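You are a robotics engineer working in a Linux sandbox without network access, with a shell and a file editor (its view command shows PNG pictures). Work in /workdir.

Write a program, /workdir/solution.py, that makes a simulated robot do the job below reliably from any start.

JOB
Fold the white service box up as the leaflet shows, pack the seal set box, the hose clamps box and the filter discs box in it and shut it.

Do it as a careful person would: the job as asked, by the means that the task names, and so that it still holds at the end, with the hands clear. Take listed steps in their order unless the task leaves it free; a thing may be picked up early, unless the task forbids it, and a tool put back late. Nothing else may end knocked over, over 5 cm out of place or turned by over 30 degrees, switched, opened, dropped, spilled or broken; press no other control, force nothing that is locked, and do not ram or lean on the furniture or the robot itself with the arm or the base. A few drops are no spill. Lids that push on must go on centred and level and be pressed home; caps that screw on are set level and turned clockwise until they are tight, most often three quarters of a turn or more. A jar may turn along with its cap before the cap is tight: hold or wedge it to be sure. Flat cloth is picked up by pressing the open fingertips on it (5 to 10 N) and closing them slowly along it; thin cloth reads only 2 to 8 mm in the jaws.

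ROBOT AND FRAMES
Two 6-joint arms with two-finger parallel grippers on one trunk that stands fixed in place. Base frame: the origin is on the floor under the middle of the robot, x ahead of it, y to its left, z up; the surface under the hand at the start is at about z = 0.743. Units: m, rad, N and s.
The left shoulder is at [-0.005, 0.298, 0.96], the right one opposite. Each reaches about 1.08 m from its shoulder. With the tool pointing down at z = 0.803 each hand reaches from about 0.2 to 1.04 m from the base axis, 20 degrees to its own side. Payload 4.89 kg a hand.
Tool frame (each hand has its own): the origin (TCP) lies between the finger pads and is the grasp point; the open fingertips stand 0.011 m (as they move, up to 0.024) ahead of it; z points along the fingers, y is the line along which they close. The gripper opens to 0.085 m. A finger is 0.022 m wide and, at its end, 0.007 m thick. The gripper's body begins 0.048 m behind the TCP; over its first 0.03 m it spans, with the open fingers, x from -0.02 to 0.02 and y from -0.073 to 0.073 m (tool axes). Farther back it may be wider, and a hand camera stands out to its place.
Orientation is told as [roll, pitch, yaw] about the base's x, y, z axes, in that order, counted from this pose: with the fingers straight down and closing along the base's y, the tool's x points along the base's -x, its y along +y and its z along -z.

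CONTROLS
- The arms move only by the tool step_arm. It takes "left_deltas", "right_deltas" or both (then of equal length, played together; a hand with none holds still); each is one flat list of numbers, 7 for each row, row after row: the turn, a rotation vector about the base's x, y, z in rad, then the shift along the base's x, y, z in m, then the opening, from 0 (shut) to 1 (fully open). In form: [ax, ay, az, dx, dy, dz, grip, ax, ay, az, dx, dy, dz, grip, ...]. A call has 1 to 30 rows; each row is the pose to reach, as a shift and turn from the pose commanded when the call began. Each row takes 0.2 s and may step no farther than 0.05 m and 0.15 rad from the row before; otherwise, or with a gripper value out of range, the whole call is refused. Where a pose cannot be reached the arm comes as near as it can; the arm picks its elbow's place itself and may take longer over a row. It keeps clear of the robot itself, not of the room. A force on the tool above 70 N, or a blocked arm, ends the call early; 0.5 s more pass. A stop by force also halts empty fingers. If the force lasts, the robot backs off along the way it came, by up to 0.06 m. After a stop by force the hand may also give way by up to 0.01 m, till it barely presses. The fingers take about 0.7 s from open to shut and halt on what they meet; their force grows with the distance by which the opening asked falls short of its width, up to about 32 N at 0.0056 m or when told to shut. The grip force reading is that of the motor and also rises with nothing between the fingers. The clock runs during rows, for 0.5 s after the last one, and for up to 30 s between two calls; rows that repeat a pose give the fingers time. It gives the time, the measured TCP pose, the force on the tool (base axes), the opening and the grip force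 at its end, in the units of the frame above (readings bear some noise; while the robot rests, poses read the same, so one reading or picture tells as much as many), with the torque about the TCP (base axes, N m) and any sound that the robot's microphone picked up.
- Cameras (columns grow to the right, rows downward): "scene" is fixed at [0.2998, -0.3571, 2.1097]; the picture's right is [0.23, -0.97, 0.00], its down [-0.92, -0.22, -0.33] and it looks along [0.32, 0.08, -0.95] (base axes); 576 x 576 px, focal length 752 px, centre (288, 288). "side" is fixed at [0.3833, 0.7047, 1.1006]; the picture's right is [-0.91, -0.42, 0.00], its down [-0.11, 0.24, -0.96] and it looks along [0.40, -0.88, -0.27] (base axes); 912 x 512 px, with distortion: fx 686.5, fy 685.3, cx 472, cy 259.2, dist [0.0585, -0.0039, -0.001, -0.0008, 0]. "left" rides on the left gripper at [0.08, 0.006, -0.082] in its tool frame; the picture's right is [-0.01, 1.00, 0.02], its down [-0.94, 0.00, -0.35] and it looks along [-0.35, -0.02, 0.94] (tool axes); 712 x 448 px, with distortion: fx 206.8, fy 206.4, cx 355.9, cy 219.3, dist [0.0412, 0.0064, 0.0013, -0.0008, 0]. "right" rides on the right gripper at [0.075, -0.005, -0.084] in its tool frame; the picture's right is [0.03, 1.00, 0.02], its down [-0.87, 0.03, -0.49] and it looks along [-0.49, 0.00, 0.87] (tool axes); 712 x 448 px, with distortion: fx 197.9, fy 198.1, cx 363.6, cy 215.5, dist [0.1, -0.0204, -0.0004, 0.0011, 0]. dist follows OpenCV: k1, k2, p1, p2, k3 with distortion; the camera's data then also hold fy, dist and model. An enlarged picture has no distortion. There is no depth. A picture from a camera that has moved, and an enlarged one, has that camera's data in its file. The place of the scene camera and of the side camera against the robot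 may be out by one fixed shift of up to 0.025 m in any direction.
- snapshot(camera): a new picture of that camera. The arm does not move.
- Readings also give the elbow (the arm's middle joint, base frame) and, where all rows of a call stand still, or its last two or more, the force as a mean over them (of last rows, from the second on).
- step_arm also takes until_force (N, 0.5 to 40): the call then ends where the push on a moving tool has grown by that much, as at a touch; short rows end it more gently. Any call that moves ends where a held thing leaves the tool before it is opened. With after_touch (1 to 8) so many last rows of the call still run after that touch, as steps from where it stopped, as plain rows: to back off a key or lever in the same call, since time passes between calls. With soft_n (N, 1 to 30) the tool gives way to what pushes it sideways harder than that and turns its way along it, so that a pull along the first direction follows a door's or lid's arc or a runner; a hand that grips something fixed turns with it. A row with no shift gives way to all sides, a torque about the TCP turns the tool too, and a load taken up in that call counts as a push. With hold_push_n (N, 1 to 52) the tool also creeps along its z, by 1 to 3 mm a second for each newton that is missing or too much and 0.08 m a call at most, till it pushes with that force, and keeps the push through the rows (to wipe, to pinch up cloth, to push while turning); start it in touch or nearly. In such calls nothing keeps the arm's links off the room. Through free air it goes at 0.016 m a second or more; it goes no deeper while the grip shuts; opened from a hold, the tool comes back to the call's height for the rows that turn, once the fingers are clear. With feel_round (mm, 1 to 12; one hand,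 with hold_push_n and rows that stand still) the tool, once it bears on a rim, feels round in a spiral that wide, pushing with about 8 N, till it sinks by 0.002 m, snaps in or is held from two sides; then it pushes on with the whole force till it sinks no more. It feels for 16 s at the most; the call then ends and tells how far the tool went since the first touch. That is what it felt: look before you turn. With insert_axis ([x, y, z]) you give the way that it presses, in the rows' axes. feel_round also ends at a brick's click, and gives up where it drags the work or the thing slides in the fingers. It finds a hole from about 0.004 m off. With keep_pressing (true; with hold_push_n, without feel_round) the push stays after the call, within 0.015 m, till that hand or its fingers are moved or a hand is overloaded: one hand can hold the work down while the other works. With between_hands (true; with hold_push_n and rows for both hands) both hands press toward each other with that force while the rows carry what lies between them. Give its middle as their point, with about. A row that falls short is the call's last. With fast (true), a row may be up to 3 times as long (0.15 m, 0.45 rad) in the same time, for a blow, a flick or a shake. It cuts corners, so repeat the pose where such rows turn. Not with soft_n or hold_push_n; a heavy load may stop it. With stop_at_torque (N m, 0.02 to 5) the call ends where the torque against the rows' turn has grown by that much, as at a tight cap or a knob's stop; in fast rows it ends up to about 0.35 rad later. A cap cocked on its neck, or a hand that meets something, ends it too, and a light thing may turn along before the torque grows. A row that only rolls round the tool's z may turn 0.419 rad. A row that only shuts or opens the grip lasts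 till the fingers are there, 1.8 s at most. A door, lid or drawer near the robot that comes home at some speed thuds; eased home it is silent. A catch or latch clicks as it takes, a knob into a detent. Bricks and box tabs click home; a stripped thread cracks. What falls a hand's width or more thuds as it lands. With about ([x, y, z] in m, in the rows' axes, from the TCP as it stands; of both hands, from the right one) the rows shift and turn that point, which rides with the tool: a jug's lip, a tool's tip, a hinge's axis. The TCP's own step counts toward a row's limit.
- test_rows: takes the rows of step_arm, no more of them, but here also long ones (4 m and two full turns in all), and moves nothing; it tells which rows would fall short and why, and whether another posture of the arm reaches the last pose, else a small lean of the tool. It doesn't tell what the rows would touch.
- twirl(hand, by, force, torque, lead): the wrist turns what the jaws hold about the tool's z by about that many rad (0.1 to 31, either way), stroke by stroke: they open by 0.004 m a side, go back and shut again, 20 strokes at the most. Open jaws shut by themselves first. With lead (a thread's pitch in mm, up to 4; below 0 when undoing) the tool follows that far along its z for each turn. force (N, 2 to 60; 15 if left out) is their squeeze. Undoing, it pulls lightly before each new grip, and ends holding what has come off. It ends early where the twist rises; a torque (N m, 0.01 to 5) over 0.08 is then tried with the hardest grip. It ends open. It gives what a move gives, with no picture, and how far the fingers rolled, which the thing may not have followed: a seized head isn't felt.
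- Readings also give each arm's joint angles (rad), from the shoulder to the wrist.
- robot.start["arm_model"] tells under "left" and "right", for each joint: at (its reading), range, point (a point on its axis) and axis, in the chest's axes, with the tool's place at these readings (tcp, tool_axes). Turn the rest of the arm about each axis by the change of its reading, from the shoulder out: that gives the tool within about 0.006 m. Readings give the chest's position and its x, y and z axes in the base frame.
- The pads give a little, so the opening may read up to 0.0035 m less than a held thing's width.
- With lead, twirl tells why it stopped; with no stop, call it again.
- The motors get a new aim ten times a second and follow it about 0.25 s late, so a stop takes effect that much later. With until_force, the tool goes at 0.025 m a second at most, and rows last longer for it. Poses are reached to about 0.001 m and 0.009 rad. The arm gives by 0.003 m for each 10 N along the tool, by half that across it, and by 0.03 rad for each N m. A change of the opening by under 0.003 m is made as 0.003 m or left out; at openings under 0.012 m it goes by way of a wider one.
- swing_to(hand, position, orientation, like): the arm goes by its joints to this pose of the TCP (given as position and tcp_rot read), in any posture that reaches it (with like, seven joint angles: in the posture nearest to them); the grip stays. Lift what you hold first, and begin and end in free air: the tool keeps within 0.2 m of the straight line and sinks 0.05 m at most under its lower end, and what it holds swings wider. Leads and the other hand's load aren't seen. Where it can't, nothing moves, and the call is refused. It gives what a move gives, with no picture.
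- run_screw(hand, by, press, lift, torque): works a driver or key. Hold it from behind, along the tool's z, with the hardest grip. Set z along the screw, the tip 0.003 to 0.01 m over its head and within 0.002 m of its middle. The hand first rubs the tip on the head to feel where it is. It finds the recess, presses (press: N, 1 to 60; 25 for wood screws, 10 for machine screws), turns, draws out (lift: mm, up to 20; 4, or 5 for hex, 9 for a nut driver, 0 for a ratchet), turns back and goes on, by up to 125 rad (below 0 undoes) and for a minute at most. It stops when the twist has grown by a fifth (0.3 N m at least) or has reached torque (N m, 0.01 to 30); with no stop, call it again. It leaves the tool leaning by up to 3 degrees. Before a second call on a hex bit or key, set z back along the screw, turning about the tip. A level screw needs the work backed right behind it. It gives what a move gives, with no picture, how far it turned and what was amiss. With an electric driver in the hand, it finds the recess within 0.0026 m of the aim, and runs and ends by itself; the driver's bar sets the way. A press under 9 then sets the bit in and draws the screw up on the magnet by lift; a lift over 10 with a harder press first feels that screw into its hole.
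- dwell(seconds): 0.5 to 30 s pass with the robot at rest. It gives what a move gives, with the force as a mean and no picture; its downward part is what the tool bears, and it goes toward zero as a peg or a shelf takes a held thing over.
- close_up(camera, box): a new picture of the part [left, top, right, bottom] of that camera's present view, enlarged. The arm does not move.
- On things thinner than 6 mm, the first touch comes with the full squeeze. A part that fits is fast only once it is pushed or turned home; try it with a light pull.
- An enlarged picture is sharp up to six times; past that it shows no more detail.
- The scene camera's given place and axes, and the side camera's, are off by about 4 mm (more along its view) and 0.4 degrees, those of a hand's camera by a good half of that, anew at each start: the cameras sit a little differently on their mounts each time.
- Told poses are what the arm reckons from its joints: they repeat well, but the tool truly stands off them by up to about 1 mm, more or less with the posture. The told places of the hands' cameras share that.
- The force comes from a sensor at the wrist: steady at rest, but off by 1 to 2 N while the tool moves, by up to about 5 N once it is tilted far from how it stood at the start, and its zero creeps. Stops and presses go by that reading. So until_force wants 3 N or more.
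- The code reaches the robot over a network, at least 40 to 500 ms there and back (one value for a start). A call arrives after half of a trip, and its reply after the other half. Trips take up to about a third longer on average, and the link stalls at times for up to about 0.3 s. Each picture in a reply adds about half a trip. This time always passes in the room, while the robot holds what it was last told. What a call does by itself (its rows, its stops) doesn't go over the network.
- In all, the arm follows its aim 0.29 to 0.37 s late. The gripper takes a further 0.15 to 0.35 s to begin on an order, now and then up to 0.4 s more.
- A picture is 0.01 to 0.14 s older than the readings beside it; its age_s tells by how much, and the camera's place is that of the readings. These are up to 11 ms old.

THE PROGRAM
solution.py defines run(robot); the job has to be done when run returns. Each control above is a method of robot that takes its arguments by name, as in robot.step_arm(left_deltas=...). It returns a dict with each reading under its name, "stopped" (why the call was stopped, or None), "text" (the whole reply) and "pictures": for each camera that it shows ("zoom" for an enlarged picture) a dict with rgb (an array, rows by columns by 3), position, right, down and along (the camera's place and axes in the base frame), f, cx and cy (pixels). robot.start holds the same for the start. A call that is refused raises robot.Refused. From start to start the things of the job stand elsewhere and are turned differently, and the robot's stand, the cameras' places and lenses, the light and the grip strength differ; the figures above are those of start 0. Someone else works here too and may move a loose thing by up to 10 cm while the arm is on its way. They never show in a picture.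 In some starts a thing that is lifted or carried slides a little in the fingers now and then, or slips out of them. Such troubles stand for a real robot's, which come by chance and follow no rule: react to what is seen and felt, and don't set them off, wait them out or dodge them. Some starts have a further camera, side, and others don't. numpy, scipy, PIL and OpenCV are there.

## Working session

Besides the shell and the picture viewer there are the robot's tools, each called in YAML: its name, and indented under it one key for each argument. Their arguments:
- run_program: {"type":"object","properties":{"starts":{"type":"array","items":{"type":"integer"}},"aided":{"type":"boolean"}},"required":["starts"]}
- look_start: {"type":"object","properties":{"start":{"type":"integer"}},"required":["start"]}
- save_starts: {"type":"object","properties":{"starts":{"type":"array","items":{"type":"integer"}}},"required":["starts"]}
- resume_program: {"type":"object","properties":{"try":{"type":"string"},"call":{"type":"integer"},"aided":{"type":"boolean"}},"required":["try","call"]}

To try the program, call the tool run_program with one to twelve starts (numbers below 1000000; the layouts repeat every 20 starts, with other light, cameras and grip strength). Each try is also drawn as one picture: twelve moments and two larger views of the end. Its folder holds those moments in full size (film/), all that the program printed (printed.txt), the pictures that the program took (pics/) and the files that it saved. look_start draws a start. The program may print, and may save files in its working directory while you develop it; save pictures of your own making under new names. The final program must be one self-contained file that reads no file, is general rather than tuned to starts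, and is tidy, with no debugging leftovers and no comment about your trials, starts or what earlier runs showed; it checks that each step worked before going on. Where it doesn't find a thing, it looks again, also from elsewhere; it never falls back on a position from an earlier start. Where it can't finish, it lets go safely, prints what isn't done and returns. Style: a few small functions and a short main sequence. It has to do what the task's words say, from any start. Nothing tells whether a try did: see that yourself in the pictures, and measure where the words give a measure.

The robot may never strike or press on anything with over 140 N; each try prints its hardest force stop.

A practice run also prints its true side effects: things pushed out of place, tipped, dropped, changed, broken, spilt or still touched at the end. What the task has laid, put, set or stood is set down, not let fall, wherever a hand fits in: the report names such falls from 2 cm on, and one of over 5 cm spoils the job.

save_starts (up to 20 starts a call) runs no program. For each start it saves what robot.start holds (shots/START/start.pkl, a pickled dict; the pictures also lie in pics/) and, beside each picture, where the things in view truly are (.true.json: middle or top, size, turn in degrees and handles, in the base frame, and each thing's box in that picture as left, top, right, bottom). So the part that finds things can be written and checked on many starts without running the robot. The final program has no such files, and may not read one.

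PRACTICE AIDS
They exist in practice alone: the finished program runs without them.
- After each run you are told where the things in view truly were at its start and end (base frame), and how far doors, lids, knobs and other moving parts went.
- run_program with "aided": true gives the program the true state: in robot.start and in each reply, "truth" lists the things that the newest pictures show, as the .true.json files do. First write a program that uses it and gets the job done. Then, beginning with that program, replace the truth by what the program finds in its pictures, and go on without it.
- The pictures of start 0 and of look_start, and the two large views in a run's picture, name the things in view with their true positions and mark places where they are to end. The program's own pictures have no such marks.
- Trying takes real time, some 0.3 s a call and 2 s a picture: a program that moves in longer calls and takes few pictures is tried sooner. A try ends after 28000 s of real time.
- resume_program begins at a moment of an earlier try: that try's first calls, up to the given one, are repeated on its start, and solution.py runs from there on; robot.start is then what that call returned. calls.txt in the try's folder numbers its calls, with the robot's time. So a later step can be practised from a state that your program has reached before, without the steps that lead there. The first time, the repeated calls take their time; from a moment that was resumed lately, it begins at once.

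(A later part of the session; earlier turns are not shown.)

View /workdir/my/b.png

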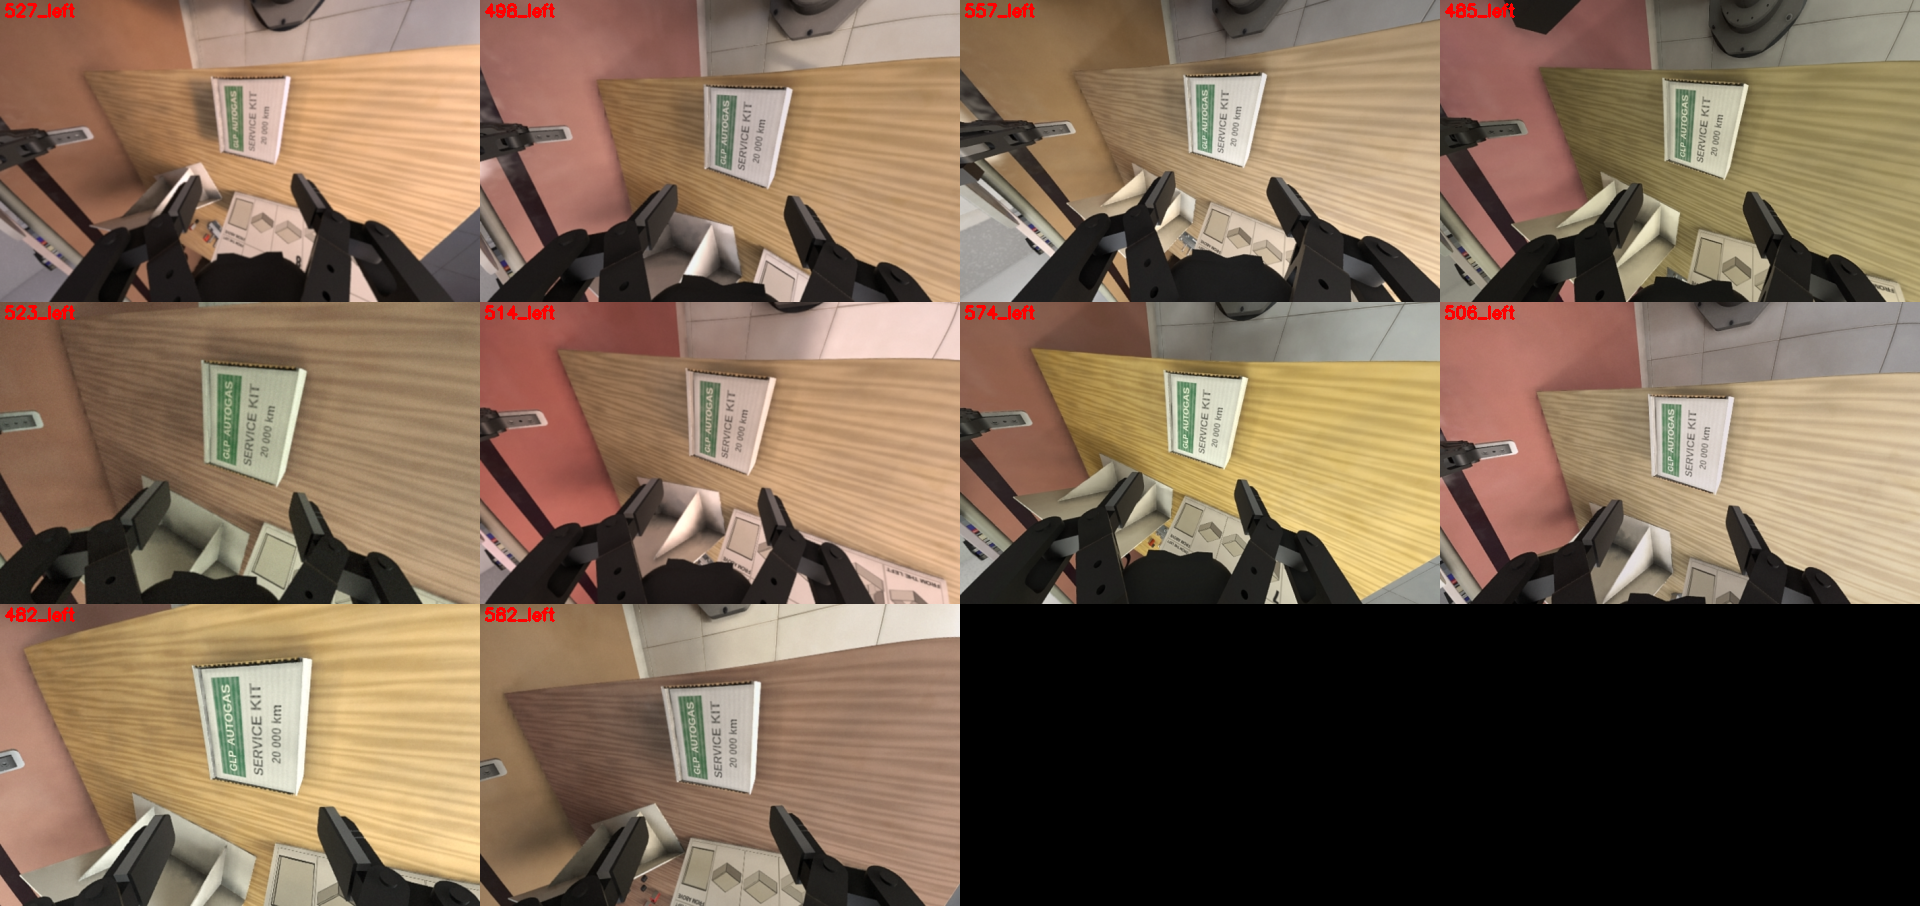

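View /workdir/my/c.png

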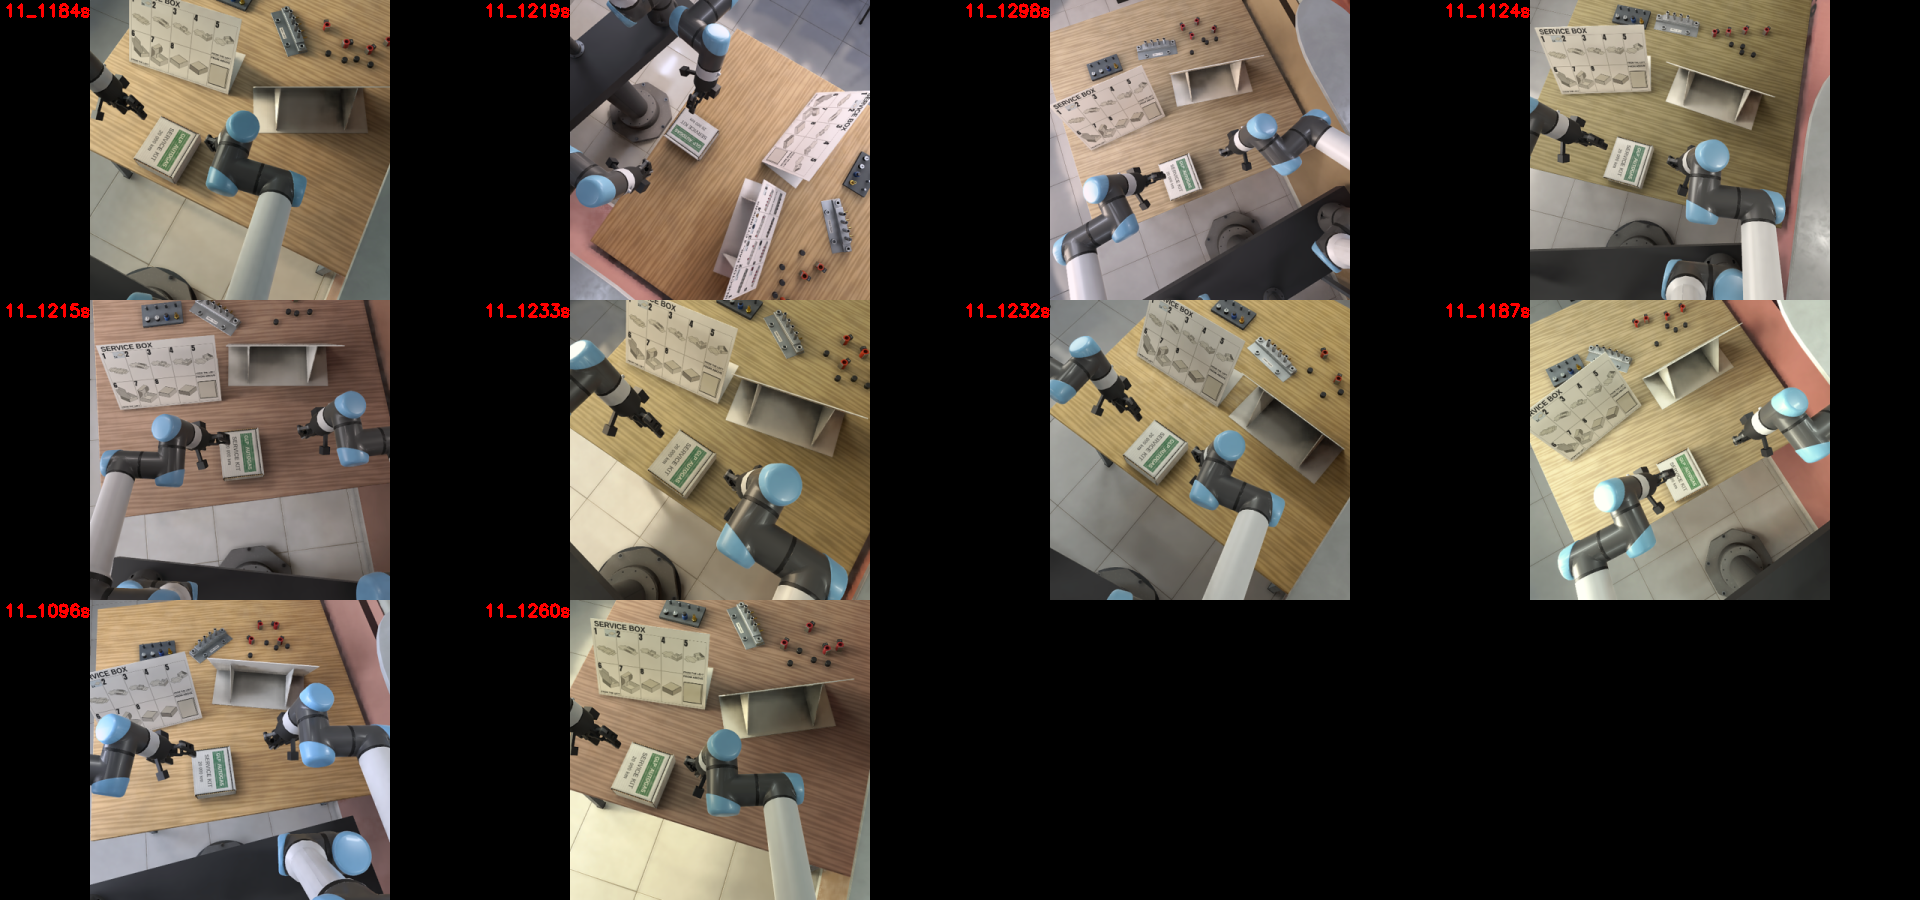

